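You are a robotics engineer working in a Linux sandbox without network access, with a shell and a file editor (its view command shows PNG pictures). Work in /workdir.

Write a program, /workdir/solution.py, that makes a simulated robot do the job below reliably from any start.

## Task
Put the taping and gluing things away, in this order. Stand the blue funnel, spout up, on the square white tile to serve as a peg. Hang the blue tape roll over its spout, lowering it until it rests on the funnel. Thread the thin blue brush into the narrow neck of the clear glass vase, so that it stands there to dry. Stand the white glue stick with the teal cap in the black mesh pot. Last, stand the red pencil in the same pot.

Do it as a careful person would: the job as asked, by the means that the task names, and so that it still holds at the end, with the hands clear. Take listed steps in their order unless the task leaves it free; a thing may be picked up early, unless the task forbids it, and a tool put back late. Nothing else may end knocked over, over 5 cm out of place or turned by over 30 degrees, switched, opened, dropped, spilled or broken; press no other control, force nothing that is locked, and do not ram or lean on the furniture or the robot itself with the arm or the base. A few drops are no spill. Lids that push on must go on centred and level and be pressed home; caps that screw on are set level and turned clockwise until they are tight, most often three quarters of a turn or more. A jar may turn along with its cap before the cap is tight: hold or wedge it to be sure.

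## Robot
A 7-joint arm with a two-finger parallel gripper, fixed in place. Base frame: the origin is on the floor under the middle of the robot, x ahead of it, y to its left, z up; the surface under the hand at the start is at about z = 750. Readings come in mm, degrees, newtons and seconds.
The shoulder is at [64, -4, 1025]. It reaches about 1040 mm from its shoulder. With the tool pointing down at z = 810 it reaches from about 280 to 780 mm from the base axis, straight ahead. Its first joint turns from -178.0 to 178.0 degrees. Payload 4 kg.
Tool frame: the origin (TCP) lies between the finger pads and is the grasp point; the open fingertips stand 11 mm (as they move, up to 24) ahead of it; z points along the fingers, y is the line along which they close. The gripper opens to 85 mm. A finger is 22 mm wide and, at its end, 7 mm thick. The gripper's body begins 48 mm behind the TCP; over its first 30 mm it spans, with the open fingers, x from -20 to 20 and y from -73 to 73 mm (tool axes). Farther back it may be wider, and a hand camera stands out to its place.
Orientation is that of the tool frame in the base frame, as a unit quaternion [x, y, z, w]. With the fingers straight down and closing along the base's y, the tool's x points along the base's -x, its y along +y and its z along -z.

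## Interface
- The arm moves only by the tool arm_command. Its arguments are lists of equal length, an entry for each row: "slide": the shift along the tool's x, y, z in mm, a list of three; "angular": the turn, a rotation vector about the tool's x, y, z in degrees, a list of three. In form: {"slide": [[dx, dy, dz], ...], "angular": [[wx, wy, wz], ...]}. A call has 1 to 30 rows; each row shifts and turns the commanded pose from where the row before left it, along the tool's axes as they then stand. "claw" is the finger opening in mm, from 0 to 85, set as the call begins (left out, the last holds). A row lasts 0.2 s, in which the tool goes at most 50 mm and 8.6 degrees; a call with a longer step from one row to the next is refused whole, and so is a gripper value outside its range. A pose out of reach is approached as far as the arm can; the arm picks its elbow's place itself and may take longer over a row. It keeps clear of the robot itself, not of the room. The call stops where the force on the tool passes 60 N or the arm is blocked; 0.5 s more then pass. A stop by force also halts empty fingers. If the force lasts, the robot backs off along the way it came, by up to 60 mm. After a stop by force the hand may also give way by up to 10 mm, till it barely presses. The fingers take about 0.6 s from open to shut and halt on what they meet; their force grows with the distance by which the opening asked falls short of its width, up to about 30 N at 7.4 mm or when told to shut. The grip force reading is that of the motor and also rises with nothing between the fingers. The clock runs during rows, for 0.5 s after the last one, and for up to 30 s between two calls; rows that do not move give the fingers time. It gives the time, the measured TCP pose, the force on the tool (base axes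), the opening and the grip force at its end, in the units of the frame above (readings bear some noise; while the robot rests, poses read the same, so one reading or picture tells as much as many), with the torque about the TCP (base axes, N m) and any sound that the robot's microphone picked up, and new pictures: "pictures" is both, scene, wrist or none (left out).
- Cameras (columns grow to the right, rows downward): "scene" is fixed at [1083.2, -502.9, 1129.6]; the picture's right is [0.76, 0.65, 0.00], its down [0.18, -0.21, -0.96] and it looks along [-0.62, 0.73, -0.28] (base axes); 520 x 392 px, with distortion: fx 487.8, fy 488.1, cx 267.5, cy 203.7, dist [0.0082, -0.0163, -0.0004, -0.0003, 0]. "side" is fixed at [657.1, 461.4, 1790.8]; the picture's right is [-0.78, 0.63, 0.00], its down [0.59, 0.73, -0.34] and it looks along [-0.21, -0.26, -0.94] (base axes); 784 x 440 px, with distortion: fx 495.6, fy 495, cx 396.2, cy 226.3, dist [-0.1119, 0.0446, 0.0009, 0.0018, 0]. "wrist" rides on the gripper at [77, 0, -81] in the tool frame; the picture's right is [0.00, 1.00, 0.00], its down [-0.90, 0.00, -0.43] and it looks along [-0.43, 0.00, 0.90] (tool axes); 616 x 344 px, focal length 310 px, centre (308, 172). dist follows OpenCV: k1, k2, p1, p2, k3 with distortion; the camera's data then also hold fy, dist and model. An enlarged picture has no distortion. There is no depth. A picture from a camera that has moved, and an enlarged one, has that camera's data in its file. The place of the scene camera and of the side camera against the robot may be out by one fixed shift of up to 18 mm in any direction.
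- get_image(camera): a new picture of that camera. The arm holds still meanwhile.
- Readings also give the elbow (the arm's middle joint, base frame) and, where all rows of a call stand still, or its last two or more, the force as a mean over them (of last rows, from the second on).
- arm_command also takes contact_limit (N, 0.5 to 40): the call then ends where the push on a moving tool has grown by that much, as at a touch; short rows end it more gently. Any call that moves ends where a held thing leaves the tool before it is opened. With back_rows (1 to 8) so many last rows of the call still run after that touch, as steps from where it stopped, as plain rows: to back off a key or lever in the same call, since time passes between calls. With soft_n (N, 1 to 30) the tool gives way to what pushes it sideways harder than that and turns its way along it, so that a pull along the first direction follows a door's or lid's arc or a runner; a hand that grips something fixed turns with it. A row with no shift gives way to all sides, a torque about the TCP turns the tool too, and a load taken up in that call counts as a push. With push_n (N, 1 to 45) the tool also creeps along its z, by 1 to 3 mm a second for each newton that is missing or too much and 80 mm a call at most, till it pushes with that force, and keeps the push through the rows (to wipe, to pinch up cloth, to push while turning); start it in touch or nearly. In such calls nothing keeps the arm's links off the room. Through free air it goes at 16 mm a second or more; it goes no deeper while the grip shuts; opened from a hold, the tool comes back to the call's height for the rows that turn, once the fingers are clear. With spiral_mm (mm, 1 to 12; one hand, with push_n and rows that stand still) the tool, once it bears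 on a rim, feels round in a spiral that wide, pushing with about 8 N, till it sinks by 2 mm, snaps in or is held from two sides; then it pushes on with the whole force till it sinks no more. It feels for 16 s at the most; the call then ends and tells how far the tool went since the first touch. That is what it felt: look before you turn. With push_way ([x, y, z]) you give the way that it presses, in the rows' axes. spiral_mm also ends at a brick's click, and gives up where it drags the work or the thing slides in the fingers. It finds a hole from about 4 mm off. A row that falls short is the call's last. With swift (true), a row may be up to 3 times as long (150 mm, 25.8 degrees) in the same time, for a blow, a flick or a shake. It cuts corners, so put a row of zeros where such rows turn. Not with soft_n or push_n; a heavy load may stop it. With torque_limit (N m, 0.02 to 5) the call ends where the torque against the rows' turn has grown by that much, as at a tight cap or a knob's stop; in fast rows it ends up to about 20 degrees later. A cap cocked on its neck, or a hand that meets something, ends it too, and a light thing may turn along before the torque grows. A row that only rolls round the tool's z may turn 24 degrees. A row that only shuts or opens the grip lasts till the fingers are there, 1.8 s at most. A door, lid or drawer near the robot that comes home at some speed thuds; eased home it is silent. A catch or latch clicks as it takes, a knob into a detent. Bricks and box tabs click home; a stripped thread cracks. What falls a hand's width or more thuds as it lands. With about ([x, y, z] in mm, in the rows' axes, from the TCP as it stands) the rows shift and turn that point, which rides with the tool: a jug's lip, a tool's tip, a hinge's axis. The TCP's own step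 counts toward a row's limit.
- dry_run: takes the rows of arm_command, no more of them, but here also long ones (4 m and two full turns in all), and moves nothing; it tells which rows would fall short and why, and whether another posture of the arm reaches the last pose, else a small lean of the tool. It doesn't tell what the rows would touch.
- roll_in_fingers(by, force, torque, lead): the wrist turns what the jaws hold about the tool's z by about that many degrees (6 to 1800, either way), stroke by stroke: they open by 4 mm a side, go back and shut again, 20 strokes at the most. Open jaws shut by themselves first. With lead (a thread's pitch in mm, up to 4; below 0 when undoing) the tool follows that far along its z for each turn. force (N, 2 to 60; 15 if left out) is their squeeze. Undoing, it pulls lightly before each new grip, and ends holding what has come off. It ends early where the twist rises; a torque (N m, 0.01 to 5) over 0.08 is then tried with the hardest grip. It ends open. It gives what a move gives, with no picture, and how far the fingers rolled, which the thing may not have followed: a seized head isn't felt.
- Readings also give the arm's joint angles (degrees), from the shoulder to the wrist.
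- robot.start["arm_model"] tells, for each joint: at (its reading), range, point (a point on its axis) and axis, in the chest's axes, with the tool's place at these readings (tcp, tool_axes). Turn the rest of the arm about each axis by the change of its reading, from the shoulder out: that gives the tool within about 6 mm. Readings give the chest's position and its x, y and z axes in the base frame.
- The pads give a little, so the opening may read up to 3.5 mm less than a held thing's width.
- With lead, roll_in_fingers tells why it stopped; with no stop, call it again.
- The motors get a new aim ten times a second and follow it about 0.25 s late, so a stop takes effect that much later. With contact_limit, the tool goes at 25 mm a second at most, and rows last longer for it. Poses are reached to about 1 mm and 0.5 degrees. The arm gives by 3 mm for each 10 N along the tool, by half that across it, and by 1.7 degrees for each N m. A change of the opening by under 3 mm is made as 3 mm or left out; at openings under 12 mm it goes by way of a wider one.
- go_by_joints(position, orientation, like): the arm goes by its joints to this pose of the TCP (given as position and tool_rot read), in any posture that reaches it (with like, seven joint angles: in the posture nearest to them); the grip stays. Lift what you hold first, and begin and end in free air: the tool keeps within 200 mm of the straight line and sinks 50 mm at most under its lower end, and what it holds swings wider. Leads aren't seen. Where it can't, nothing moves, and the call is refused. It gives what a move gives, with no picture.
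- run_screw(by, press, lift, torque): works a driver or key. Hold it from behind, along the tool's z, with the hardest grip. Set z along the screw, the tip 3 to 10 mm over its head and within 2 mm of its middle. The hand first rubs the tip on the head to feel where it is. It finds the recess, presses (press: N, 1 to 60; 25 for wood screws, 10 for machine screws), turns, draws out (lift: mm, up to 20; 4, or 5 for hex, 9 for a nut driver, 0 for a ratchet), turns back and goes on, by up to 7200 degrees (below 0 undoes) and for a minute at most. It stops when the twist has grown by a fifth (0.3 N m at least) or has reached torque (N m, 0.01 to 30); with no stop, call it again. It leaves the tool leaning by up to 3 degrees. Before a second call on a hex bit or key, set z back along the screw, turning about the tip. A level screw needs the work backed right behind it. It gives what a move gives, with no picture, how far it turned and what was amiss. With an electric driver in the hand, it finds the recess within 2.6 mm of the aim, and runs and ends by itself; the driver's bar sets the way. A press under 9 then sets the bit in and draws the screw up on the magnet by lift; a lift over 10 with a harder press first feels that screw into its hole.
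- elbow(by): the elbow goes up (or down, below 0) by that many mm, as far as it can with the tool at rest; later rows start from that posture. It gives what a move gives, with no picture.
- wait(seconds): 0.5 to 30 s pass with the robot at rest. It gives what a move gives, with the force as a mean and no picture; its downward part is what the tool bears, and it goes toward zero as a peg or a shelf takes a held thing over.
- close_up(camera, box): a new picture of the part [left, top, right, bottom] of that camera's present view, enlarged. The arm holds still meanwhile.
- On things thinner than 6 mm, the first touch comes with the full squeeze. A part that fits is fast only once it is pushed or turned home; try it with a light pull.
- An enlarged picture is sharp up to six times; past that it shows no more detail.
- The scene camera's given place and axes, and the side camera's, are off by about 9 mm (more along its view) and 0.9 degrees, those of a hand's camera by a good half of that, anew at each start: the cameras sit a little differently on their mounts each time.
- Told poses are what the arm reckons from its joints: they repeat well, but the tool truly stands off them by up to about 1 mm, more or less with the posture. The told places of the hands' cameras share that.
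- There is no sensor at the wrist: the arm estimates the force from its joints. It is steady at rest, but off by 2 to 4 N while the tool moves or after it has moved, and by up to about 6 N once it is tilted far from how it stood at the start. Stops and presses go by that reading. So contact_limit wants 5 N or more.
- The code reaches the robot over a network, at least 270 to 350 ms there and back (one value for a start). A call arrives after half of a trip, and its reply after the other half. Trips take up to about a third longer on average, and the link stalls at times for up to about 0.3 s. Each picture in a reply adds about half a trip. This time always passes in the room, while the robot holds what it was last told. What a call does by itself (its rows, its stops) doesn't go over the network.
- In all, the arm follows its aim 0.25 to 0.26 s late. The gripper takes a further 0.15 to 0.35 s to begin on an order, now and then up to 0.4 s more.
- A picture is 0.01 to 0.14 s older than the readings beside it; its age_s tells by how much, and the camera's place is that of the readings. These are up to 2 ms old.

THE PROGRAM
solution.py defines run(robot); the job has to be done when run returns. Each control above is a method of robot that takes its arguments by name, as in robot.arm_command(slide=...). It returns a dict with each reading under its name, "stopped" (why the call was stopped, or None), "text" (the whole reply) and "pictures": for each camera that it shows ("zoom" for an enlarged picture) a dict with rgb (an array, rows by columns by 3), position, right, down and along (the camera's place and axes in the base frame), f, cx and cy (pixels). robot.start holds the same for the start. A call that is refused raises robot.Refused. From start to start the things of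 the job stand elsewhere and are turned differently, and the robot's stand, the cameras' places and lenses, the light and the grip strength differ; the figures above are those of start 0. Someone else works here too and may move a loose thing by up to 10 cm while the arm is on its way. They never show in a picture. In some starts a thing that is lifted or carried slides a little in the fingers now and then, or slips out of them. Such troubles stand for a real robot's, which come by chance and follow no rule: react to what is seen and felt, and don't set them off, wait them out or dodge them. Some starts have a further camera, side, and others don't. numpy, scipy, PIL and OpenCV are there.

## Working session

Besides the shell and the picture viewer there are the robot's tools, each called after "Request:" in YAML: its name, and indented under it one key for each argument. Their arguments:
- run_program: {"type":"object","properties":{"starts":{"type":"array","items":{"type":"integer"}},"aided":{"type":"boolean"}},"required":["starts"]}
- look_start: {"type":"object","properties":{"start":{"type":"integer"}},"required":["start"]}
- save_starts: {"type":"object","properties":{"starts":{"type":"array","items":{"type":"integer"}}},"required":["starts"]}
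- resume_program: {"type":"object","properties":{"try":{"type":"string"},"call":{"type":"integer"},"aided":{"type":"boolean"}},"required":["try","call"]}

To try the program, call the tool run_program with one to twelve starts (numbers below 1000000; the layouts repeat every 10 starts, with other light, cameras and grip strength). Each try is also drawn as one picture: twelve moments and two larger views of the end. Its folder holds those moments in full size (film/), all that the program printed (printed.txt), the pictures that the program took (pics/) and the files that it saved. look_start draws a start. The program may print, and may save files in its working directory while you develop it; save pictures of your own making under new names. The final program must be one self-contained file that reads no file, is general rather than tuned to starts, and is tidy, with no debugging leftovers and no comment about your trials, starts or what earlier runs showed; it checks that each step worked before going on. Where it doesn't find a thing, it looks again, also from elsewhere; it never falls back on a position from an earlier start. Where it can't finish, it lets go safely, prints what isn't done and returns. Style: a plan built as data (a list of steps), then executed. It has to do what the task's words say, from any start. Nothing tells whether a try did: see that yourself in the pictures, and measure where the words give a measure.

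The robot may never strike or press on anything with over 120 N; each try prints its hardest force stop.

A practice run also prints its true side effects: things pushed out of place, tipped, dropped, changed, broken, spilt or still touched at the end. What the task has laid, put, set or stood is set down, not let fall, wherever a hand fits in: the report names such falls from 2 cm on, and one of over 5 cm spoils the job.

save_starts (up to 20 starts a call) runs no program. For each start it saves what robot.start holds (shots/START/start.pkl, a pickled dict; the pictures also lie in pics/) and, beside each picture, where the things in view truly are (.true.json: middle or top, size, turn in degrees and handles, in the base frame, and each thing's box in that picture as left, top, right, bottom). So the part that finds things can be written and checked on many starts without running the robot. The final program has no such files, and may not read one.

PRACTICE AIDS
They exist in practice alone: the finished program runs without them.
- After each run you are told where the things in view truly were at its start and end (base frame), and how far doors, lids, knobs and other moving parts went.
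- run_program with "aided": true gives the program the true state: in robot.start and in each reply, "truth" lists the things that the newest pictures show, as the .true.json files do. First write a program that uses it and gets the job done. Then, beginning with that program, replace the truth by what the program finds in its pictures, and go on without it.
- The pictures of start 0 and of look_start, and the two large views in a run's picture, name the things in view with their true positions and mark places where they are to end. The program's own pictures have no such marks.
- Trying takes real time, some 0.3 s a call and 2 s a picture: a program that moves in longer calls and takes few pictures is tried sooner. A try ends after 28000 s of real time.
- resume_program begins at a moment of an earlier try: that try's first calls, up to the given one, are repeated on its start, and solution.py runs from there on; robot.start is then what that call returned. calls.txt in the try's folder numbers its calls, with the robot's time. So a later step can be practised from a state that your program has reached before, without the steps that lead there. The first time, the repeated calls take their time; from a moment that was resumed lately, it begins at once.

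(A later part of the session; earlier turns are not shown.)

```bash
cd /workdir; sed -n 150,400p runs/024_start35/dbg.txt | cut -c1-210 | grep -v "has_moved .*False" | grep -n "" | sed -n 8,215p
```

```text
8:[197 327s] plan_grasp brush -> . Way#406 F[626.8  74.7 847.1] z[   0.    0. -100.] q[  7.  46.   0.  75.  -0.  59. 135.] c302 False
9:[199 334s] grip 26 -> 25.6 z 847.8 f [-2.0, 1.6, -0.3]
10:[200 334s] search brush -> o[680.5  32.7 752.3] ax(142,tilt 89.0) s0.68 [591.7 101.7 754.3] TRUE [590.0, 103.0, 755.0] yaw 142.0 tilt 0 pic66
11:[203 342s]    STOP arm_command stopped in row 12: the force on the tool changed by as much as was asked; the commanded pose now lies on the row's line, as far along as the tool got [628.3, 73.0, 773.2] [-0.9, -
12:[203 342s] lower F[628.4  73.2 767.1] z[   0.    0. -100.] -> 6.1 force [-0.9, -0.2, 0.7]
13:[205 343s] search brush -> o[693.6  22.4 752.3] ax(142,tilt 89.0) s0.66 [605.   91.7 754.3] TRUE [590.0, 103.0, 755.0] yaw 142.0 tilt 0 pic67
14:[206 345s] grip 0 -> 6.5 z 774.4 f [0.0, 0.7, -0.3]
15:[207 347s] pick brush -> False held o[-65.9   0.   22.3] ax[100.   0.  -2.] s0.68 mid[591.5 101.5 813.9] tilt 89.0 w6.5 TRUE [590.0, 103.0, 814.0] yaw 142.0 tilt 0 pic67
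16:[210 354s]    STOP arm_command stopped in row 15: the force on the tool changed by as much as was asked; the commanded pose now lies on the row's line, as far along as the tool got [628.3, 73.9, 774.5] [0.2, 1.
17:[210 354s] lower F[628.1  73.6 769.4] z[   0.   -0. -100.] -> 5.1 force [0.2, 1.5, 0.5]
18:[211 356s] grip 30.5 -> 30.8 z 774.5 f [0.1, 1.4, 0.2]
19:[213 360s] grip 85 -> 85.1 z 844.6 f [-0.2, 0.9, -0.1]
20:[213 360s] set_aside  -> None 
21:[215 361s] search brush -> o[679.4  33.9 752.3] ax(142,tilt 89.0) s0.74 [590.6 103.  754.3] TRUE [590.0, 103.0, 755.0] yaw 142.0 tilt 0 pic68
22:[215 361s] plan_grasp brush -> . Way#406 F[627.3  74.4 847.1] z[   0.    0. -100.] q[  7.  46.   0.  75.  -0.  59. 135.] c301 False
23:[217 366s] grip 26 -> 25.6 z 847.0 f [-1.6, 0.3, 0.2]
24:[218 366s] search brush -> o[680.   33.7 752.3] ax(142,tilt 89.0) s0.68 [591.1 102.7 754.3] TRUE [590.0, 103.0, 755.0] yaw 142.0 tilt 0 pic69
25:[221 374s]    STOP arm_command stopped in row 10: the force on the tool changed by as much as was asked; the commanded pose now lies on the row's line, as far along as the tool got [627.4, 74.0, 773.5] [-0.5, 2
26:[221 374s] lower F[627.9  74.2 767.1] z[   0.    0. -100.] -> 6.4 force [-0.5, 2.1, 2.5]
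27:[223 375s] search brush -> o[683.7  30.6 752.3] ax(142,tilt 89.0) s0.65 [595.1  99.9 754.3] TRUE [590.0, 103.0, 755.0] yaw 142.0 tilt 0 pic70
28:[224 378s] grip 0 -> 6.5 z 774.4 f [-0.3, 1.0, 1.3]
29:[225 379s]    STOP arm_command stopped in row 4: the held thing left the tool; the commanded pose is now the measured one [627.7, 74.1, 834.0] [-1.9, 1.3, 0.8] 0.0
30:[225 379s] pick TROUBLE it slipped out of the fingers
31:[225 379s] put TROUBLE it slipped out of the fingers
32:[226 381s] grip 14.0 -> 14.1 z 834.2 f [-1.8, 1.3, 0.9]
33:[228 386s] grip 85 -> 85.1 z 949.8 f [-1.6, 0.9, -0.5]
34:[228 386s] recover  -> None 
35:[230 389s] search vase -> o[470.1 235.8 750. ] ax(0,tilt 0.0) s0.36 [470.1 235.8 825. ] TRUE [472.0, 236.0, 825.0] yaw -41.0 tilt 0 pic71
36:[233 395s] search vase -> o[470.3 236.8 750. ] ax(0,tilt 0.0) s0.30 [470.3 236.8 825. ] TRUE [472.0, 236.0, 825.0] yaw -41.0 tilt 0 pic72
37:[233 395s] find_inside o[467.8 234.8 760.5] ax(-99,tilt 0.3) s0.04 [467.7 234.2 873. ]
38:[233 395s] is_done  -> False brush TRUE [591.0, 101.0, 755.0] yaw 141.0 tilt 0 pic72
39:[233 395s] == brush
40:[235 398s] search vase -> o[471.7 235.6 750. ] ax(0,tilt 0.0) s0.33 [471.7 235.6 825. ] TRUE [472.0, 236.0, 825.0] yaw -41.0 tilt 0 pic73
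41:[237 401s] search brush -> o[678.5  29.3 752.3] ax(141,tilt 89.0) s0.74 [591.4 100.3 754.3] TRUE [591.0, 101.0, 755.0] yaw 141.0 tilt 0 pic74
42:[237 401s] plan_grasp brush -> . Way#406 F[627.4  71.  847.2] z[   0.    0. -100.] q[  7.  46.   0.  75.  -0.  59. 134.] c301 False
43:[239 406s] grip 26 -> 26.8 z 847.5 f [-1.9, 0.2, -0.4]
44:[240 406s] search brush -> o[680.6  28.3 752.3] ax(141,tilt 89.0) s0.70 [593.4  99.4 754.3] TRUE [591.0, 101.0, 755.0] yaw 141.0 tilt 0 pic75
45:[243 414s]    STOP arm_command stopped in row 11: the force on the tool changed by as much as was asked; the commanded pose now lies on the row's line, as far along as the tool got [629.3, 69.6, 773.2] [-0.7, 0
46:[243 414s] lower F[629.5  70.  767.2] z[   0.    0. -100.] -> 6.1 force [-0.7, 0.7, 1.8]
47:[245 415s] search brush -> o[685.   24.3 752.3] ax(141,tilt 89.0) s0.65 [597.8  95.4 754.3] TRUE [591.0, 101.0, 755.0] yaw 141.0 tilt 0 pic76
48:[246 417s] grip 0 -> 6.5 z 774.1 f [0.1, 1.6, 2.0]
49:[247 419s] pick brush -> False held o[-66.3   0.   22. ] ax[100.   0.  -2.] s0.70 mid[593.3  98.6 813.9] tilt 89.0 w6.5 TRUE [591.0, 101.0, 815.0] yaw 141.0 tilt 0 pic76
50:[250 427s]    STOP arm_command stopped in row 14: the force on the tool changed by as much as was asked; the commanded pose now lies on the row's line, as far along as the tool got [627.4, 73.6, 773.9] [-0.4, -
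51:[250 427s] lower F[627.1  73.  769.1] z[   0.   -0. -100.] -> 4.8 force [-0.4, -0.2, 0.6]
52:[251 428s] grip 30.5 -> 30.8 z 773.9 f [-0.3, -0.2, 0.1]
53:[253 432s] grip 85 -> 85.1 z 843.7 f [0.1, 2.0, -1.3]
54:[253 432s] set_aside  -> None 
55:[255 434s] search brush -> o[677.7  32.2 752.3] ax(141,tilt 89.0) s0.71 [590.7 103.6 754.3] TRUE [590.0, 104.0, 755.0] yaw 141.0 tilt 0 pic77
56:[255 434s] plan_grasp brush -> . Way#406 F[626.7  74.1 847.2] z[   0.    0. -100.] q[  7.  46.   0.  75.  -0.  59. 133.] c301 False
57:[257 439s] grip 26 -> 26.0 z 846.8 f [-1.8, 1.2, -0.3]
58:[258 439s] search brush -> o[678.2  31.6 752.3] ax(141,tilt 89.0) s0.68 [591.3 103.  754.3] TRUE [590.0, 104.0, 755.0] yaw 141.0 tilt 0 pic78
59:[261 447s]    STOP arm_command stopped in row 12: the force on the tool changed by as much as was asked; the commanded pose now lies on the row's line, as far along as the tool got [627.5, 73.1, 773.4] [-0.4, 0
60:[261 447s] lower F[627.2  73.5 767.2] z[   0.    0. -100.] -> 6.3 force [-0.4, 0.8, 1.6]
61:[263 448s] search brush -> o[673.6  35.9 752.3] ax(141,tilt 89.0) s0.65 [586.6 107.2 754.3] TRUE [590.0, 104.0, 755.0] yaw 141.0 tilt 0 pic79
62:[264 450s] grip 0 -> 6.5 z 774.5 f [-0.2, 1.0, 0.2]
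63:[265 452s] pick brush -> False held o[-65.6   0.   22.1] ax[100.   -0.   -1.5] s0.68 mid[591.2 103.3 813.9] tilt 89.0 w6.5 TRUE [589.0, 105.0, 814.0] yaw 140.0 tilt 1 pic79
64:[268 460s]    STOP arm_command stopped in row 14: the force on the tool changed by as much as was asked; the commanded pose now lies on the row's line, as far along as the tool got [628.1, 72.5, 774.6] [-0.7, 0
65:[268 460s] lower F[627.5  72.3 769.5] z[   0.    1. -100.] -> 5.1 force [-0.7, 0.1, 1.0]
66:[269 461s] grip 30.5 -> 30.8 z 774.5 f [-0.3, 0.5, 0.3]
67:[271 465s] grip 85 -> 85.1 z 844.5 f [-0.4, 1.2, -1.4]
68:[271 465s] set_aside  -> None 
69:[273 466s] search brush -> o[677.6  31.1 752.3] ax(140,tilt 89.0) s0.69 [591.1 103.1 754.3] TRUE [590.0, 105.0, 755.0] yaw 140.0 tilt 0 pic80
70:[273 466s] plan_grasp brush -> . Way#406 F[626.8  73.3 847.2] z[   0.    0. -100.] q[  7.  46.   0.  75.  -0.  59. 133.] c300 False
71:[275 472s] grip 26 -> 26.0 z 846.5 f [-0.5, -0.1, -0.1]
72:[276 472s] search brush -> o[675.9  32.8 752.3] ax(140,tilt 89.0) s0.67 [589.4 104.7 754.3] TRUE [590.0, 105.0, 755.0] yaw 140.0 tilt 0 pic81
73:[279 480s]    STOP arm_command stopped in row 13: the force on the tool changed by as much as was asked; the commanded pose now lies on the row's line, as far along as the tool got [624.6, 75.3, 773.4] [-0.3, 2
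74:[279 480s] lower F[625.2  75.  767.1] z[   0.    0. -100.] -> 6.3 force [-0.3, 2.5, 1.6]
75:[281 481s] search brush -> o[680.6  29.2 752.3] ax(140,tilt 89.0) s0.66 [594.1 101.1 754.3] TRUE [590.0, 105.0, 755.0] yaw 140.0 tilt 0 pic82
76:[282 484s] grip 0 -> 6.5 z 773.8 f [0.0, 0.7, 0.7]
77:[283 485s] pick brush -> False held o[-66.3   0.   21.9] ax[100.    0.   -2.3] s0.67 mid[588.9 104.  814.4] tilt 88.9 w6.5 TRUE [592.0, 102.0, 781.0] yaw 141.0 tilt 10 pic82
78:[284 486s]    SLID brush [42.7  0.5 52.7] -> [41.6  0.2 78.7] arm_command w 0.0
79:[284 486s]    STOP arm_command stopped in row 1: the held thing left the tool; the commanded pose is now the measured one [626.6, 72.5, 833.9] [-0.8, 1.9, -0.3] 0.0
80:[284 486s] set_aside TROUBLE it slipped out of the fingers
81:[284 486s] put TROUBLE it slipped out of the fingers
82:[285 488s] grip 14.0 -> 14.1 z 833.9 f [-0.8, 2.3, -0.2]
83:[287 492s] grip 85 -> 84.7 z 949.8 f [-1.4, -0.2, 0.7]
84:[287 492s] recover  -> None 
85:[291 497s] search vase -> o[472.5 235.4 750. ] ax(0,tilt 0.0) s0.27 [472.5 235.4 825. ] TRUE [472.0, 236.0, 825.0] yaw -41.0 tilt 0 pic83
86:[294 503s] search vase -> o[470.1 235.8 750. ] ax(0,tilt 0.0) s0.37 [470.1 235.8 825. ] TRUE [472.0, 236.0, 825.0] yaw -41.0 tilt 0 pic84
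87:[294 503s] find_inside o[468.1 244.8 760.5] ax(-78,tilt 1.2) s0.04 [468.6 242.5 873. ]
88:[294 503s] is_done  -> False brush TRUE [595.0, 99.0, 755.0] yaw 141.0 tilt 0 pic84
89:[294 503s] == brush
90:[296 506s] search vase -> o[470.7 235.6 750. ] ax(0,tilt 0.0) s0.33 [470.7 235.6 825. ] TRUE [472.0, 236.0, 825.0] yaw -41.0 tilt 0 pic85
91:[298 509s] search brush -> o[681.3  28.5 752.3] ax(141,tilt 89.0) s0.74 [594.3  99.9 754.3] TRUE [595.0, 99.0, 755.0] yaw 141.0 tilt 0 pic86
92:[298 509s] plan_grasp brush -> . Way#406 F[630.3  70.4 847.2] z[   0.    0. -100.] q[  7.  46.   0.  74.  -0.  60. 134.] c302 False
93:[300 516s] grip 26 -> 26.0 z 847.4 f [-0.6, 1.9, -0.1]
94:[301 516s] search brush -> o[682.4  27.3 752.3] ax(140,tilt 89.0) s0.70 [595.7  98.9 754.3] TRUE [595.0, 99.0, 755.0] yaw 141.0 tilt 0 pic87
95:[304 524s]    STOP arm_command stopped in row 13: the force on the tool changed by as much as was asked; the commanded pose now lies on the row's line, as far along as the tool got [631.2, 69.7, 773.3] [-0.9, -
96:[304 524s] lower F[631.5  69.3 767.1] z[   0.    0. -100.] -> 6.2 force [-0.9, -0.7, 0.9]
97:[306 525s] search brush -> o[677.9  31.8 752.3] ax(141,tilt 89.0) s0.66 [591.  103.2 754.3] TRUE [595.0, 99.0, 755.0] yaw 141.0 tilt 0 pic88
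98:[307 527s] grip 0 -> 6.5 z 773.8 f [-0.5, 0.4, -0.1]
99:[308 529s]    STOP arm_command stopped in row 4: the held thing left the tool; the commanded pose is now the measured one [631.0, 68.5, 834.0] [-0.2, 2.4, -1.4] 0.0
100:[308 529s] pick TROUBLE it slipped out of the fingers
101:[308 529s] put TROUBLE it slipped out of the fingers
102:[309 530s] grip 14.0 -> 14.1 z 834.1 f [-0.5, 2.4, -1.3]
103:[311 535s] grip 85 -> 84.7 z 949.8 f [-0.3, 0.8, 0.8]
104:[311 535s] recover  -> None 
105:[313 538s] search vase -> o[470.1 235.6 750. ] ax(0,tilt 0.0) s0.36 [470.1 235.6 825. ] TRUE [472.0, 236.0, 825.0] yaw -41.0 tilt 0 pic89
106:[316 545s] search vase -> o[470.3 236.6 750. ] ax(0,tilt 0.0) s0.29 [470.3 236.6 825. ] TRUE [472.0, 236.0, 825.0] yaw -41.0 tilt 0 pic90
107:[316 545s] find_inside o[467.8 235.6 760.5] ax(-119,tilt 0.6) s0.03 [467.2 234.5 873. ]
108:[316 545s] is_done  -> False brush TRUE [598.0, 99.0, 755.0] yaw 141.0 tilt 18 pic90
109:[316 545s] == brush
110:[318 548s] search vase -> o[471.5 235.8 750. ] ax(0,tilt 0.0) s0.33 [471.5 235.8 825. ] TRUE [472.0, 236.0, 825.0] yaw -41.0 tilt 0 pic91
111:[320 552s] search brush -> o[684.8  25.4 752.3] ax(140,tilt 89.0) s0.71 [598.6  97.6 754.3] TRUE [598.0, 99.0, 755.0] yaw 141.0 tilt 18 pic92
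112:[320 552s] plan_grasp brush -> . Way#406 F[634.2  67.8 847.1] z[   0.    0. -100.] q[  7.  47.   0.  73.  -0.  60. 133.] c300 False
113:[322 557s] grip 26 -> 26.0 z 847.3 f [-0.8, 1.4, -1.1]
114:[323 557s] search brush -> o[683.4  27.3 752.3] ax(140,tilt 89.0) s0.69 [596.9  99.3 754.3] TRUE [598.0, 99.0, 755.0] yaw 141.0 tilt 18 pic93
115:[326 565s]    STOP arm_command stopped in row 13: the force on the tool changed by as much as was asked; the commanded pose now lies on the row's line, as far along as the tool got [632.4, 69.8, 773.2] [-1.3, 1
116:[326 565s] lower F[632.7  69.5 767.1] z[   0.    0. -100.] -> 6.1 force [-1.3, 1.5, 2.2]
117:[328 566s] search brush -> o[688.5  23.4 752.3] ax(140,tilt 89.0) s0.66 [602.   95.3 754.3] TRUE [598.0, 99.0, 755.0] yaw 141.0 tilt 18 pic94
118:[329 569s] grip 0 -> 6.5 z 773.6 f [-0.4, 0.8, 0.1]
119:[330 571s] pick brush -> False held o[-66.1   0.   21.3] ax[100.    0.   -1.7] s0.69 mid[596.9  98.6 814.5] tilt 89.0 w6.5 TRUE [598.0, 98.0, 815.0] yaw 141.0 tilt 19 pic94
120:[333 578s]    STOP arm_command stopped in row 14: the force on the tool changed by as much as was asked; the commanded pose now lies on the row's line, as far along as the tool got [626.7, 72.2, 773.9] [-1.5, 1
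121:[333 578s] lower F[626.9  72.5 768.6] z[   0.    0. -100.] -> 5.3 force [-1.5, 1.3, 0.9]
122:[334 580s] grip 30.5 -> 30.8 z 773.8 f [-1.3, 1.5, 0.8]
123:[336 583s] grip 85 -> 85.1 z 843.5 f [-1.5, 0.7, -1.3]
124:[336 583s] set_aside  -> None 
125:[338 585s] search brush -> o[679.2  28.6 752.3] ax(140,tilt 89.0) s0.74 [593.  100.8 754.3] TRUE [592.0, 102.0, 755.0] yaw 141.0 tilt 18 pic95
126:[338 585s] plan_grasp brush -> . Way#406 F[628.6  71.  847.1] z[   0.    0. -100.] q[  7.  46.   0.  75.  -0.  59. 133.] c301 False
127:[340 590s] grip 26 -> 25.6 z 847.2 f [-1.6, 1.3, -0.8]
128:[341 590s] search brush -> o[677.4  30.5 752.3] ax(140,tilt 89.0) s0.69 [590.9 102.5 754.3] TRUE [592.0, 102.0, 755.0] yaw 141.0 tilt 18 pic96
129:[344 598s]    STOP arm_command stopped in row 11: the force on the tool changed by as much as was asked; the commanded pose now lies on the row's line, as far along as the tool got [627.2, 72.7, 773.2] [-0.3, 0
130:[344 598s] lower F[626.7  72.7 767.1] z[   0.    0. -100.] -> 6.1 force [-0.3, 0.6, 1.7]
131:[346 599s] search brush -> o[676.9  31.4 752.3] ax(140,tilt 89.0) s0.67 [590.4 103.4 754.3] TRUE [592.0, 102.0, 755.0] yaw 141.0 tilt 18 pic97
132:[347 602s] grip 0 -> 6.5 z 773.7 f [-0.9, 0.8, 0.6]
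133:[348 603s] pick brush -> False held o[-65.8   0.   21.3] ax[100.   -0.   -1.6] s0.69 mid[590.9 102.3 814.8] tilt 89.0 w6.5 TRUE [592.0, 102.0, 815.0] yaw 141.0 tilt 19 pic97
134:[351 611s]    STOP arm_command stopped in row 14: the force on the tool changed by as much as was asked; the commanded pose now lies on the row's line, as far along as the tool got [627.2, 72.2, 773.8] [0.4, 0.
135:[351 611s] lower F[627.2  72.3 768.7] z[  -0.    0. -100.] -> 5.1 force [0.4, 0.7, 1.3]
136:[352 612s] grip 30.5 -> 30.8 z 773.8 f [0.4, 1.1, 0.9]
137:[354 616s] grip 85 -> 85.1 z 844.0 f [-2.0, 0.4, 0.4]
138:[354 616s] set_aside  -> None 
139:[356 617s] search brush -> o[679.6  28.  752.3] ax(140,tilt 89.0) s0.72 [593.6 100.5 754.3] TRUE [593.0, 102.0, 755.0] yaw 141.0 tilt 18 pic98
140:[356 617s] plan_grasp brush -> . Way#406 F[629.1  70.6 847.1] z[   0.    0. -100.] q[  7.  46.   0.  75.  -0.  59. 133.] c300 False
141:[358 623s] grip 26 -> 25.6 z 847.8 f [-0.9, 0.5, -0.5]
142:[359 623s] search brush -> o[679.4  28.5 752.3] ax(140,tilt 89.0) s0.67 [593.4 101.1 754.3] TRUE [593.0, 102.0, 755.0] yaw 141.0 tilt 18 pic99
143:[362 631s]    STOP arm_command stopped in row 13: the force on the tool changed by as much as was asked; the commanded pose now lies on the row's line, as far along as the tool got [628.8, 70.6, 773.3] [-1.5, 0
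144:[362 631s] lower F[629.   71.1 767.1] z[   0.    0. -100.] -> 6.2 force [-1.5, 0.7, 0.0]
145:[364 632s] search brush -> o[684.   24.9 752.3] ax(140,tilt 89.0) s0.67 [597.8  97.1 754.3] TRUE [593.0, 102.0, 755.0] yaw 141.0 tilt 18 pic100
146:[365 634s] grip 0 -> 6.5 z 774.3 f [-0.9, 0.2, 0.8]
147:[366 636s] pick brush -> False held o[-65.9   0.   22.2] ax[100.   0.  -2.] s0.67 mid[593.4 100.4 814.3] tilt 89.0 w6.5 TRUE [593.0, 101.0, 815.0] yaw 140.0 tilt 19 pic100
148:[369 643s]    STOP arm_command stopped in row 13: the force on the tool changed by as much as was asked; the commanded pose now lies on the row's line, as far along as the tool got [626.5, 72.5, 774.4] [-2.9, 1
149:[369 643s] lower F[626.9  72.2 769.3] z[   0.   -0. -100.] -> 5.1 force [-2.9, 1.1, 1.4]
150:[370 645s] grip 30.5 -> 30.8 z 774.3 f [-2.4, 1.2, 1.1]
151:[372 648s] grip 85 -> 85.1 z 844.6 f [0.0, 1.8, -1.5]
152:[372 648s] set_aside  -> None 
153:[374 650s] search brush -> o[676.6  29.8 752.3] ax(140,tilt 89.0) s0.71 [590.8 102.6 754.3] TRUE [591.0, 103.0, 755.0] yaw 140.0 tilt 18 pic101
154:[374 650s] plan_grasp brush -> . Way#406 F[626.3  72.5 847.1] z[   0.    0. -100.] q[  7.  46.   0.  75.  -0.  59. 132.] c300 False
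155:[376 656s] grip 26 -> 26.0 z 846.2 f [-1.3, 1.2, 0.3]
156:[377 656s] search brush -> o[677.9  28.8 752.3] ax(140,tilt 89.0) s0.69 [592.1 101.6 754.3] TRUE [591.0, 103.0, 755.0] yaw 140.0 tilt 18 pic102
157:[380 664s]    STOP arm_command stopped in row 11: the force on the tool changed by as much as was asked; the commanded pose now lies on the row's line, as far along as the tool got [627.8, 71.7, 773.4] [-0.3, 0
158:[380 664s] lower F[627.6  71.5 767.1] z[   0.    0. -100.] -> 6.3 force [-0.3, 0.1, 0.5]
159:[382 664s] search brush -> o[680.1  27.3 752.3] ax(140,tilt 89.0) s0.66 [594.3 100.  754.3] TRUE [591.0, 103.0, 755.0] yaw 140.0 tilt 18 pic103
160:[383 667s] grip 0 -> 6.5 z 773.8 f [-0.5, 0.6, -0.2]
161:[384 669s] pick brush -> False held o[-65.9   0.   21.5] ax[100.   -0.   -1.8] s0.69 mid[592.4 101.7 814.6] tilt 89.0 w6.5 TRUE [591.0, 104.0, 815.0] yaw 140.0 tilt 19 pic103
162:[387 677s]    STOP arm_command stopped in row 15: the force on the tool changed by as much as was asked; the commanded pose now lies on the row's line, as far along as the tool got [626.7, 72.2, 773.6] [-1.0, 1
163:[387 677s] lower F[626.8  71.9 768.8] z[   0.    0. -100.] -> 4.8 force [-1.0, 1.5, 1.0]
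164:[388 678s] grip 30.5 -> 30.8 z 773.5 f [-1.2, 1.2, 0.1]
165:[390 682s] grip 85 -> 85.1 z 844.0 f [-1.5, 1.2, 0.3]
166:[390 682s] set_aside  -> None 
167:[390 682s] put TROUBLE no grasp of the brush reaches the vase
168:[391 683s] grip 99.1 -> 85.1 z 844.0 f [-1.4, 1.1, 0.2]
169:[393 686s] grip 85 -> 85.1 z 949.7 f [-0.5, 0.8, -0.7]
170:[393 686s] recover  -> None 
171:[396 691s] search vase -> o[472.9 236.  750. ] ax(0,tilt 0.0) s0.27 [472.9 236.  825. ] TRUE [472.0, 236.0, 825.0] yaw -41.0 tilt 0 pic104
172:[399 698s] search vase -> o[470.3 236.2 750. ] ax(0,tilt 0.0) s0.37 [470.3 236.2 825. ] TRUE [472.0, 236.0, 825.0] yaw -41.0 tilt 0 pic105
173:[399 698s] find_inside o[469.3 243.2 760.5] ax(-111,tilt 0.7) s0.04 [468.8 241.9 873. ]
174:[399 698s] is_done  -> False brush TRUE [590.0, 104.0, 755.0] yaw 140.0 tilt 18 pic105
175:[399 698s] == brush
176:[401 700s] search vase -> o[471.1 236.  750. ] ax(0,tilt 0.0) s0.32 [471.1 236.  825. ] TRUE [472.0, 236.0, 825.0] yaw -41.0 tilt 0 pic106
177:[403 703s] search brush -> o[674.7  31.4 752.3] ax(139,tilt 89.0) s0.76 [589.2 104.5 754.3] TRUE [590.0, 104.0, 755.0] yaw 140.0 tilt 18 pic107
178:[403 703s] plan_grasp brush -> . Way#406 F[624.5  74.3 847.1] z[   0.    0. -100.] q[  7.  46.   0.  76.  -0.  59. 132.] c302 False
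179:[405 710s] grip 26 -> 26.0 z 848.0 f [-1.2, 1.5, 0.5]
180:[406 710s] search brush -> o[674.6  31.3 752.3] ax(139,tilt 89.0) s0.68 [589.4 104.6 754.3] TRUE [590.0, 104.0, 755.0] yaw 140.0 tilt 18 pic108
181:[409 717s]    STOP arm_command stopped in row 12: the force on the tool changed by as much as was asked; the commanded pose now lies on the row's line, as far along as the tool got [624.5, 74.0, 773.5] [-0.7, 0
182:[409 717s] lower F[624.6  74.3 767.1] z[   0.    0. -100.] -> 6.4 force [-0.7, 0.7, 0.8]
183:[411 718s] search brush -> o[679.4  27.7 752.3] ax(140,tilt 89.0) s0.66 [593.8 100.7 754.3] TRUE [590.0, 104.0, 755.0] yaw 140.0 tilt 18 pic109
184:[412 721s] grip 0 -> 6.5 z 773.9 f [-0.3, -0.2, 0.4]
185:[413 723s] pick brush -> False held o[-65.5   0.   22. ] ax[100.   -0.   -2.3] s0.68 mid[588.9 104.4 813.9] tilt 89.0 w6.5 TRUE [589.0, 104.0, 815.0] yaw 139.0 tilt 18 pic109
186:[416 730s]    STOP arm_command stopped in row 14: the force on the tool changed by as much as was asked; the commanded pose now lies on the row's line, as far along as the tool got [626.9, 71.9, 773.6] [-1.5, 0
187:[416 730s] lower F[626.9  71.6 768.9] z[   0.   -1. -100.] -> 4.7 force [-1.5, 0.7, 0.9]
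188:[417 732s] grip 30.5 -> 30.8 z 773.6 f [-0.8, 1.0, 0.5]
189:[419 736s] grip 85 -> 85.1 z 843.8 f [0.1, 0.4, 0.0]
190:[419 736s] set_aside  -> None 
191:[421 737s] search brush -> o[677.3  28.3 752.3] ax(139,tilt 89.0) s0.75 [592.1 101.7 754.3] TRUE [592.0, 102.0, 755.0] yaw 140.0 tilt 18 pic110
192:[421 737s] plan_grasp brush -> . Way#406 F[627.3  71.3 847.1] z[   0.    0. -100.] q[  7.  46.   0.  75.  -0.  59. 132.] c300 False
193:[423 743s] grip 26 -> 26.0 z 845.9 f [0.2, 0.6, -0.7]
194:[424 743s] search brush -> o[678.6  27.7 752.3] ax(139,tilt 89.0) s0.70 [593.4 101.1 754.3] TRUE [592.0, 102.0, 755.0] yaw 140.0 tilt 18 pic111
195:[427 751s]    STOP arm_command stopped in row 12: the force on the tool changed by as much as was asked; the commanded pose now lies on the row's line, as far along as the tool got [629.3, 71.1, 773.2] [-1.5, 1
196:[427 751s] lower F[628.6  70.8 767.1] z[   0.    0. -100.] -> 6.1 force [-1.5, 1.2, 2.1]
197:[429 752s] search brush -> o[683.5  23.5 752.3] ax(139,tilt 89.0) s0.66 [598.2  96.8 754.3] TRUE [592.0, 102.0, 755.0] yaw 140.0 tilt 18 pic112
198:[430 754s] grip 0 -> 6.5 z 773.6 f [-0.6, 0.6, 1.0]
199:[431 756s] pick brush -> False held o[-65.7   0.   21.3] ax[100.   -0.   -1.7] s0.70 mid[593.7 101.6 814.6] tilt 89.0 w6.5 TRUE [592.0, 103.0, 815.0] yaw 140.0 tilt 18 pic112
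200:[434 764s]    STOP arm_command stopped in row 14: the force on the tool changed by as much as was asked; the commanded pose now lies on the row's line, as far along as the tool got [626.7, 71.8, 773.7] [-1.8, -
201:[434 764s] lower F[626.8  71.6 768.6] z[   0.    0. -100.] -> 5.1 force [-1.8, -0.4, 1.6]
202:[435 765s] grip 30.5 -> 30.8 z 773.6 f [-1.5, -0.4, 1.3]
203:[437 768s] grip 85 -> 85.1 z 844.2 f [-0.7, 0.8, 0.0]
204:[437 768s] set_aside  -> None 
205:[439 770s] search brush -> o[675.5  29.  752.3] ax(139,tilt 89.0) s0.72 [590.9 103.1 754.3] TRUE [590.0, 104.0, 755.0] yaw 139.0 tilt 18 pic113
206:[439 770s] plan_grasp brush -> . Way#406 F[625.9  72.5 847.1] z[   0.    0. -100.] q[  7.  46.   0.  75.  -0.  59. 132.] c301 False
207:[441 776s] grip 26 -> 26.0 z 846.9 f [-1.5, 1.1, 1.0]
208:[442 776s] search brush -> o[677.   28.1 752.3] ax(139,tilt 89.0) s0.67 [592.4 102.2 754.3] TRUE [590.0, 104.0, 755.0] yaw 139.0 tilt 18 pic114
209:[445 783s]    STOP arm_command stopped in row 11: the force on the tool changed by as much as was asked; the commanded pose now lies on the row's line, as far along as the tool got [627.2, 71.3, 773.4] [-2.4, 0
210:[445 783s] lower F[627.3  71.6 767.2] z[   0.    0. -100.] -> 6.3 force [-2.4, 0.2, 0.8]
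211:[447 784s] search brush -> o[681.7  24.1 752.3] ax(139,tilt 89.0) s0.66 [596.8  98.  754.3] TRUE [590.0, 104.0, 755.0] yaw 139.0 tilt 18 pic115
212:[448 787s] grip 0 -> 6.5 z 773.7 f [-1.1, 0.5, 0.8]
213:[449 788s] pick brush -> False held o[-65.4   0.   21.5] ax[100.  -0.  -2.] s0.67 mid[591.7 102.3 814.1] tilt 89.0 w6.5 TRUE [590.0, 104.0, 815.0] yaw 139.0 tilt 18 pic115
214:[452 796s]    STOP arm_command stopped in row 14: the force on the tool changed by as much as was asked; the commanded pose now lies on the row's line, as far along as the tool got [626.5, 70.1, 773.7] [-0.4, 1
215:[452 796s] lower F[626.8  71.2 768.7] z[  -0.   -1. -100.] -> 5.1 force [-0.4, 1.0, 1.4]
```

```bash
cd /workdir; cat dev/wrap.py; cat parts/65_grasps.py
```

```text
# ---- development wrapper
import pickle as _pk, os as _os, traceback as _tb, time as _time
np.set_printoptions(precision=1,suppress=True,linewidth=200)
_LOG=[]; _TXT=open('dbg.txt','w'); _S={'t':0,'n':0,'truth':{}, 'tag':''}
_NAMES={'funnel':'funnel','masking tape':'tape','bud vase':'vase','glue stick':'glue','pencil':'pencil','glue brush':'brush','pen pot':'pot'}
def dbg(*a): print('[%d %.0fs]'%(_S['n'],_S['t']),*a,file=_TXT,flush=True)
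def _fmt(t):
    if isinstance(t,Thing): return 'o%s ax(%.0f,tilt %.1f) s%.2f'%(t.origin,azimuth(t.axis),angle_between(t.axis,UP),t.score)
    if isinstance(t,np.ndarray) and t.shape==(4,4): return 'F%s z%s'%(t[:3,3],np.round(t[:3,2]*100))
    if isinstance(t,Way): return 'Way#%d %s q%s c%.0f'%(t.index,_fmt(t.frames[0]),np.round(t.joints),t.cost)
    if isinstance(t,(str,float,int,bool,np.bool_,Tile,type(None))) or (isinstance(t,np.ndarray) and t.size<4): return '%.1f'%t if isinstance(t,float) else str(t)
    return '.'
class _Robot:
    def __init__(s,r):
        s.r=r; s.start=dict(r.start); s.Refused=r.Refused
        if 'scene' not in (s.start.get('pictures') or {}):
            f=pose(s.start['position'],Rotation.from_quat(s.start['tool_rot']).as_matrix())
            s.start.update(r.arm_command(slide=[(f[:3,:3].T@UP*20).tolist()]*5,angular=[[0,0,0]]*5,claw=85,pictures='both'))
            s.start.setdefault('arm_model',{'at': [0.28, 13.06, 32.8, 80.28, -7.02, 88.7, -147.98], 'range': [[-175.0, 175.0], [-126.0, 126.0], [-175.0, 175.0], [2.0, 145.0], [-175.0, 175.0], [-117.0, 117.0], [-175.0, 175.0]], 'point': [[60.0, 0.0, -128.4], [60.0, -5.4, 0.0], [107.6, -11.5, 204.9], [158.4, -5.9, 409.1], [338.5, -111.0, 403.6], [428.4, -167.0, 401.2], [428.5, -166.8, 233.8]], 'axis': [[0.0, 0.0, 1.0], [-0.0048, 1.0, 0.0], [-0.2259, -0.0011, -0.9742], [0.5236, 0.8431, -0.1224], [-0.8478, 0.5298, 0.0226], [0.53, 0.848, -0.0002], [0.0001, 0.0002, 1.0]], 'slides': [False, False, False, False, False, False, False], 'tcp': [428.4, -166.9, 91.7], 'tool_axes': [[-1.0, -0.0003, 0.0001], [-0.0003, 1.0, -0.0002], [-0.0001, -0.0002, -1.0]]}); s.start.setdefault('chest position',[-0.1, 0.2, 1025.0])
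        s.note(s.start,'start')
    def note(s,rep,k):
        _S['t']=rep.get('t',_S['t'])
        for t in rep.get('truth') or []:
            n=_NAMES.get(t['name'])
            if n and 'centre' in t:
                old=_S['truth'].get(n); _S['truth'][n]=t; j=_S.get('job'); c=np.array(t['centre'],float)
                if j and j.name==n and 'position' in rep:
                    R=Rotation.from_quat(rep['tool_rot']).as_matrix(); loc=R.T@(c-rep['position'])
                    if _S.get('loc') is not None and np.linalg.norm(loc-_S['loc'])>2.5: dbg('   SLID',n,_S['loc'],'->',loc,k,'w',rep['width'])
                    _S['loc']=loc
                elif old and np.linalg.norm(c-old['centre'])>3: dbg('   MOVED',n,old['centre'],'->',t['centre'],'tilt',t['tilt'],k,'tcp',rep.get('position'))
        if _S.get('job') and not _S['job'].name: _S['loc']=None
        if rep.get('stopped'): dbg('   STOP',k,rep['stopped'][:170],rep.get('position'),rep.get('contact_force'),rep.get('width'))
        for l in rep.get('text','').split('\n'):
            if k!='start' and (l.startswith('out of reach') or 'sound' in l or 'heard' in l): dbg('   NOTE',l[:200])
        for c,p in (rep.get('pictures') or {}).items():
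            a=_S.get('arm')
            _LOG.append(dict(tag='%d %s'%(_S['n'],_S['tag']),cam=c,pic=p,frame=a.frame if a else None,w=a.opening if a else 85,truth=rep.get('truth')))
    def __getattr__(s,k):
        def call(**kw):
            _S['n']+=1
            try: rep=getattr(s.r,k)(**kw)
            except s.r.Refused as e: dbg('   REFUSED',k,str(e)[:200]); raise
            s.note(rep,k); return rep
        return call
def _trace(cls,name,after=None,top=False):
    f=getattr(cls,name)
    def g(self,*a,**k):
        if top: _S['tag']=a[0].name; dbg('==',a[0].name)
        try: r=f(self,*a,**k)
        except Trouble as e: dbg(name,'TROUBLE',e); raise
        dbg(name,' '.join(_fmt(x) for x in a if _fmt(x)!='.'),'->',_fmt(r),after(self,a,r) if after else ''); return r
    setattr(cls,name,g)
def _true(n):
    t=_S['truth'].get(n); return 'TRUE %s yaw %s tilt %s'%(t['centre'],t['yaw'],t['tilt']) if t else ''
def _held(j,a,r):
    if not j.held: return ''
    w=j.held.moved(j.arm.frame); return 'held o%s ax%s s%.2f mid%s tilt %.1f w%.1f %s pic%d'%(j.held.origin,j.held.axis*100,j.held.score,w.middle,angle_between(w.axis,UP),j.arm.opening,_true(j.name),len(_LOG)-1)
_trace(Eyes,'search',lambda s,a,r:'%s %s pic%d'%(r.middle if r else '',_true(a[0]),len(_LOG)-1))
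_trace(Eyes,'seen_shift',lambda s,a,r:'shift %s pic%d'%(r.origin-a[0].origin,len(_LOG)-1))
_trace(Eyes,'locate_tile'); _trace(Job,'plan_grasp',lambda s,a,r:'%s %s'%(_fmt(r[0]),r[1])); _trace(Job,'pick',_held); _trace(Job,'measure_hold',_held)
_trace(Job,'carry',lambda s,a,r:'%s q%s'%(_fmt(s.arm.frame),np.round(s.arm.joints)))
_trace(Eyes,'still_there'); _trace(Job,'recover'); _trace(Job,'set_aside'); _trace(Job,'has_moved'); _trace(Job,'put',top=True); _trace(Job,'is_done',lambda s,a,r:'%s %s pic%d'%(a[0].name,_true(a[0].name),len(_LOG)-1))
_trace(Arm,'lower',lambda s,a,r:'force %s'%s.reply['contact_force']); _trace(Arm,'grip',lambda s,a,r:'z %.1f f %s'%(s.frame[2,3],s.reply['contact_force']))
_trace(Eyes,'calibrate_scene',lambda s,a,r:'%s hand %s'%(s.scene_error[:3,3],s.hand_error[:3,3]))
for _n in _EXTRA if '_EXTRA' in globals() else (): _trace(Job,_n)
_fi=find_inside
def find_inside(*a,**k):
    r=_fi(*a,**k); dbg('find_inside',_fmt(r),r.middle); return r
_ji=Job.__init__
def _jinit(s,*a): _ji(s,*a); _S['job']=s
Job.__init__=_jinit
_ai=Arm.__init__
def _init(s,*a): _ai(s,*a); _S['arm']=s
Arm.__init__=_init
_ei=Eyes.__init__
def _einit(s,*a): _ei(s,*a); _S['eyes']=s
Eyes.__init__=_einit
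_DROP=__DROP__
_TIP=[n[:-1] for n in _DROP if n.endswith('!')]
_rng=np.random.default_rng(sum(map(ord,_os.getcwd()))*7+len(_os.getcwd())); _dropped={}
_pg=Job.plan_grasp
def _plan(j,name,*a):
    if name+'?' in _DROP:
        _DROP.remove(name+'?'); t=j.things[name]; h=HANDLING[name]
        for b in [h.bare[0],*_rng.permutation(h.bare[1:])[:len(h.bare)-2]]: j.bad_grasps+=[t.at(b+d) for d in (0,11,22)]
    return _pg(j,name,*a)
Job.plan_grasp=_plan
if _TIP:
    _ca=Job.carry
    def _carry(j,goal):
        if j.name in _TIP and j.name not in _dropped:
            _dropped[j.name]=1; a=j.arm; load=a.load
            if j.name in RODS or _rng.random()<0.5: _ca(j,goal)
            f=a.frame
            for _ in range(80):
                ax=heading(_rng.uniform(0,360)); g=pose(f[:3,3]+[*_rng.uniform(-30,30,2),25],turn(ax,_rng.uniform(75,90) if j.name!='tape' else _rng.uniform(15,35))@f[:3,:3])
                q=a.posture_along(straight(f,g,15,4),a.joints,a.model.inverse(g,a.joints[2],np.sign(a.joints[5])))
                if q is not None and a.clearance(q[3:],np.vstack([hand_balls(40),load])).min()>5: a.line(g); break
            a.load=NO_LOAD; dbg('   INJECT tip',j.name,a.frame[:3,3]); a.grip(a.opening+25); j.eyes.robot.wait(seconds=1); a.load=load; a.grip(0); a.check_load()
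        return _ca(j,goal)
    Job.carry=_carry
if _DROP:
    _fo=Arm.follow; _pi=Job.pick; _go={}
    def _pick(j,name,*a):
        _go['left']=_rng.uniform(40,600) if _dropped.get(name,0)<_DROP.count(name) else 1e9; _go['at']=None
        return _pi(j,name,*a)
    Job.pick=_pick
    def _follow(s,frames,**k):
        j=_S['job']
        if len(s.load) and j.name in _DROP:
            at=s.frame[:3,3] if _go['at'] is None else _go['at']
            for n,f in enumerate(frames):
                _go['left']-=np.linalg.norm(f[:3,3]-at); at=f[:3,3]
                if _go['left']<0:
                    _dropped[j.name]=_dropped.get(j.name,0)+1; _go['left']=1e9; n=max(n-2,0)
                    if n: _fo(s,frames[:n],**k)
                    load=s.load; s.load=NO_LOAD
                    dbg('   INJECT drop',j.name,s.frame[:3,3]); _fo(s,frames[n:n+4],claw=s.opening+10); s.load=load; s.grip(0); s.check_load()
                    return None
            _go['at']=at
        return _fo(s,frames,**k)
    Arm.follow=_follow
_run=run
def run(robot):
    t=_time.time()
    try: _run(_Robot(robot))
    except BaseException: dbg('CRASH',_tb.format_exc()); raise
    finally:
        e=_S.get('eyes')
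        _LOG[0]['errors']=(e.hand_error,e.scene_error) if e else None
        _pk.dump(_LOG,open('log.pkl','wb')); dbg('real %.0f s cpu %.0f'%(_time.time()-t,_time.process_time()))
# ---------------------------------------------------------------- grasps
# Each function lists ways to take a thing as (kind, tool pose, cost). Grasps of one
# kind hold the thing alike, so they leave the same choices for setting it down.
# Those of kind None only serve to move a thing out of a tight place.

def top_grasps(thing, height):
    """From above, with the TCP on an upright thing's axis."""
    return [(pitch, pose(thing.at(height), pointing(yaw, pitch)), 0.25 * abs(pitch))
            for pitch in (-15, 0, 12, 24, 34) for yaw in range(0, 360, 15)]


def wall_grasps(thing):
    """By the top of a ring's wall, the hand leaning along the wall so that a peg can pass beside it."""
    grasps, tilt = [], Rotation.align_vectors(thing.axis, UP)[0].as_matrix()
    for side, yaw in product((-90, 90), range(0, 360, 12)):
        rotation, spoke = tilt @ pointing(yaw, 40), tilt @ heading(yaw + side)
        corner = thing.at(thing.shape.length - 9.5) + 46.5 * spoke
        grasps.append((side, pose(corner - rotation @ [-11, 0, finger_reach(18)], rotation), -40 * spoke[2]))
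    return grasps


def lying_grasps(thing, bare, radius):
    """Across a lying thing, fingertips on the ground, leaving its first `bare` mm free."""
    grasps, level = [], heading(azimuth(thing.axis))
    across, start, ground = np.cross(UP, level), thing.at(bare), thing.at(thing.shape.length)[2] - radius
    for side, lean, roll in product((0, 180), (-12, -6, 0, 8, 18, 30, 42), (0, -5, 5, -9, 9, -13, 13)):
        rotation = pointing(azimuth(level) + side, lean if side else -lean, roll)
        corners = tip_corners(2 * radius) @ rotation.T
        height = ground - corners[:, 2].min()
        position = start - level * (corners @ level).min()
        position = position + across * (height - ground - radius) * (rotation[:, 2] @ across) / rotation[2, 2]
        cost = 0.3 * abs(lean) + 0.18 * roll ** 2 + 8 * bool(side)
        grasps.append(((side, lean), pose([*position[:2], height], rotation), cost))
    return grasps


@dataclass
class Handling:
    """How a thing is taken and let go."""
    standing: object    # gives its grasps when it stands
    bare: tuple         # when it lies: how much of it the fingers leave free, then other choices for that
    radius: float       # where they hold it then
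    opening: float      # of the fingers on the way to it
    width: tuple        # what the opening reads when it is held
    gap: float          # by how much the fingers open to let it go
    retreat: tuple      # then the hand's moves, each as (up, back along the tool)

    def grasps(self, thing):
        if thing.upright and self.standing:
            return self.standing(thing)
        best, *others = (lying_grasps(thing, bare, self.radius) for bare in self.bare)
        return best + [(None, frame, cost) for grasps in others for _, frame, cost in grasps]


HANDLING = {
    "funnel": Handling(lambda t: top_grasps(t, 104), (88,), 5.5, 48, (8, 22), 30, ((60, 0),)),
    "tape": Handling(wall_grasps, (), 0, 42, (11, 25), 7, ((25, 0), (0, 70))),
    "brush": Handling(None, (146, 172, 115, 85, 55), 5, 26, (2, 12), 18, ((0, 60),)),
    "glue": Handling(lambda t: top_grasps(t, 101), (66, 80, 38, 15, -5), 12.5, 52, (19, 29), 8, ((45, 0),)),
    "pencil": Handling(None, (128, 145, 95, 60, 25, 2), 4, 26, (2, 11), 34, ((0, 60), (60, 0))),
}


@dataclass
class Goal:
    """Where a held thing is to go: the points for its foot, what takes it there, and its axis."""
    points: list
    holder: str = None
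    axis: np.ndarray = field(default_factory=UP.copy)


def load_balls(held):
    """Balls that cover a held thing, in the form of hand_balls."""
    balls = []
    across = unit(np.cross(held.axis, [0, 1, 0]))
    for radius, low, high in held.shape.solid:
        for height in np.linspace(low, high, int((high - low) / 15) + 2):
            if radius < 20:
                balls.append((*held.at(height), radius, radius))
            else:
                balls += [(*(held.at(height) + (radius - 8) * turn(held.axis, a) @ across), 10, 10)
                          for a in range(0, 360, 30)]
    return np.array(balls)


def posed(held, foot, axis, rotation):
    """The tool pose nearest to `rotation` that has the held thing along an axis with its foot at a point."""
    righting = Rotation.align_vectors(axis, rotation @ held.axis)[0].as_matrix()
    return pose(foot - righting @ rotation @ held.origin, righting @ rotation)


def withdrawing(frames, retreat):
    """The poses, followed by those through which the hand then withdraws."""
    frames = list(frames)
    for up, back in retreat:
        frames.append(shifted(frames[-1], up * UP - back * frames[-1][:3, 2]))
    return frames


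def turned_ways(rotation, anchor, goal, retreat):
    """For each turn of the hand about the goal's axis, the poses that take a point of the tool through its points."""
    tilt = Rotation.align_vectors(goal.axis, UP)[0].as_matrix()
    return np.array([withdrawing([pose(point - r @ anchor, r) for point in goal.points], retreat)
                     for r in tilt @ turn(UP, np.arange(0, 360, 10)) @ rotation])


def upright_ways(held, goal, retreat):
    return turned_ways(posed(held, UP, UP, np.eye(3))[:3, :3], held.origin, goal, retreat)
```

```bash
cd /workdir; grep -n "== pencil" runs/024_start38/dbg.txt | head -3; awk '/== pencil/{f=1} f' runs/024_start38/dbg.txt | cut -c1-200 | grep -v "has_moved .*False" | head -40; cat runs/024_start38/printed.txt
```

```text
222:[282 535s] == pencil
[282 535s] == pencil
[284 539s] search pot -> o[704.3 -69.9 750. ] ax(0,tilt 0.0) s0.55 [704.3 -69.9 799. ] TRUE [704.0, -70.0, 799.0] yaw -28.0 tilt 0 pic80
[289 548s] search pencil -> o[551.9 293.3 754. ] ax(-136,tilt 90.0) s0.73 [488.4 232.4 754. ] TRUE [489.0, 234.0, 754.0] yaw -136.0 tilt 0 pic81
[289 548s] plan_grasp pencil -> . Way#21 F[449.2 194.9 847.3] z[ 10.  10. -99.] q[  43.   29.   25.  114.  -27.   35. -136.] c16 True
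[293 560s] grip 26 -> 25.6 z 846.5 f [-1.3, 1.2, 0.8]
[294 560s] search pencil -> o[552.9 295.5 754. ] ax(-136,tilt 90.0) s0.64 [489.4 234.6 754. ] TRUE [489.0, 234.0, 754.0] yaw -136.0 tilt 0 pic82
[297 568s]    STOP arm_command stopped in row 11: the force on the tool changed by as much as was asked; the commanded pose now lies on the row's line, as far along as the tool got [450.1, 196.9, 774.
[297 568s] lower F[450.2 197.1 767.3] z[ 10.  10. -99.] -> 7.6 force [-0.5, 1.0, 0.6]
[299 569s] search pencil -> None  TRUE [489.0, 234.0, 754.0] yaw -136.0 tilt 0 pic83
[299 569s] has_moved pencil -> None 
[300 572s] grip 0 -> 6.8 z 776.0 f [-0.5, 1.7, 0.4]
[301 574s] pick pencil -> True held o[-137.8    0.    41.4] ax[ 99.    0.  -13.8] s0.64 mid[489.6 234.2 813.9] tilt 90.1 w6.8 TRUE [490.0, 233.0, 814.0] yaw -137.0 tilt 29 pic83
[306 591s]    INJECT drop pencil [ 650.6  -93.6 1092.8]
[307 592s]    SLID pencil [-48.7  -0.4  29.8] -> [-179.2   -6.6   48.5] arm_command w 16.7
[307 592s]    NOTE heard: thud
[308 594s]    SLID pencil [-179.2   -6.6   48.5] -> [-189.3  -17.5   74.1] arm_command w 0.0
[308 594s] grip 0 -> 0.0 z 1021.7 f [-0.5, 1.3, 3.1]
[308 594s] carry TROUBLE it slipped out of the fingers
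[308 594s] put TROUBLE it slipped out of the fingers
[309 595s] grip 14.0 -> 14.1 z 1021.7 f [-0.5, 1.3, 2.9]
[311 598s] grip 85 -> 85.1 z 1021.7 f [-0.5, 1.4, 2.8]
[311 598s] recover  -> None 
[314 602s] search pot -> o[703.3 -70.1 750. ] ax(0,tilt 0.0) s0.51 [703.3 -70.1 799. ] TRUE [704.0, -70.0, 799.0] yaw -28.0 tilt 0 pic84
[316 605s] search pot -> o[704.1 -70.9 750. ] ax(0,tilt 0.0) s0.47 [704.1 -70.9 799. ] TRUE [704.0, -70.0, 799.0] yaw -28.0 tilt 0 pic85
[316 605s] find_inside o[670.4 -87.7 754.1] ax(53,tilt 33.1) s0.57 [699.6 -49.5 827.8]
[316 605s] is_done  -> True pencil TRUE [701.0, -48.0, 829.0] yaw 53.0 tilt 61 pic85
[319 618s] search funnel -> None  TRUE [252.0, 443.0, 820.0] yaw 80.0 tilt 0 pic86
[322 624s] locate_tile  -> Tile(centre=array([248.9, 432.1, 758. ]), yaw=45, score=0.6987466812133789) 
[322 624s] is_done  -> True funnel TRUE [252.0, 443.0, 820.0] yaw 80.0 tilt 0 pic87
[324 626s] is_done  -> True tape TRUE [250.0, 433.0, 805.0] yaw 124.0 tilt 0 pic88
[330 638s] search vase -> o[573.7 194.1 750. ] ax(0,tilt 0.0) s0.28 [573.7 194.1 825. ] TRUE [572.0, 196.0, 825.0] yaw -23.0 tilt 0 pic89
[332 641s] search vase -> o[569.7 196.3 750. ] ax(0,tilt 0.0) s0.32 [569.7 196.3 825. ] TRUE [572.0, 196.0, 825.0] yaw -23.0 tilt 0 pic90
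[332 641s] find_inside o[574.2 195.8 760.5] ax(170,tilt 1.5) s0.62 [571.3 196.3 873. ]
[332 641s] is_done  -> True brush TRUE [572.0, 196.0, 875.0] yaw 154.0 tilt 87 pic90
[334 644s] search pot -> o[703.3 -70.3 750. ] ax(0,tilt 0.0) s0.49 [703.3 -70.3 799. ] TRUE [704.0, -70.0, 799.0] yaw -28.0 tilt 0 pic91
[337 650s] search pot -> o[704.3 -71.1 750. ] ax(0,tilt 0.0) s0.48 [704.3 -71.1 799. ] TRUE [704.0, -70.0, 799.0] yaw -28.0 tilt 0 pic92
[337 650s] find_inside o[705.3 -69.6 753. ] ax(70,tilt 0.9) s0.50 [705.6 -68.9 801.5]
[337 650s] is_done  -> True glue TRUE [706.0, -69.0, 802.0] yaw 150.0 tilt 0 pic92
[337 650s] real 624 s cpu 67
Trouble while trying to hang the tape over the funnel: it slipped out of the fingers.
Trouble while trying to thread the brush into the vase: it slipped out of the fingers.
Trouble while trying to stand the glue stick in the pot: it slipped out of the fingers.
Trouble while trying to stand the pencil in the pot: it slipped out of the fingers.
Done: stand the funnel on the tile.
Done: hang the tape over the funnel.
Done: thread the brush into the vase.
Done: stand the glue stick in the pot.
Done: stand the pencil in the pot.
```

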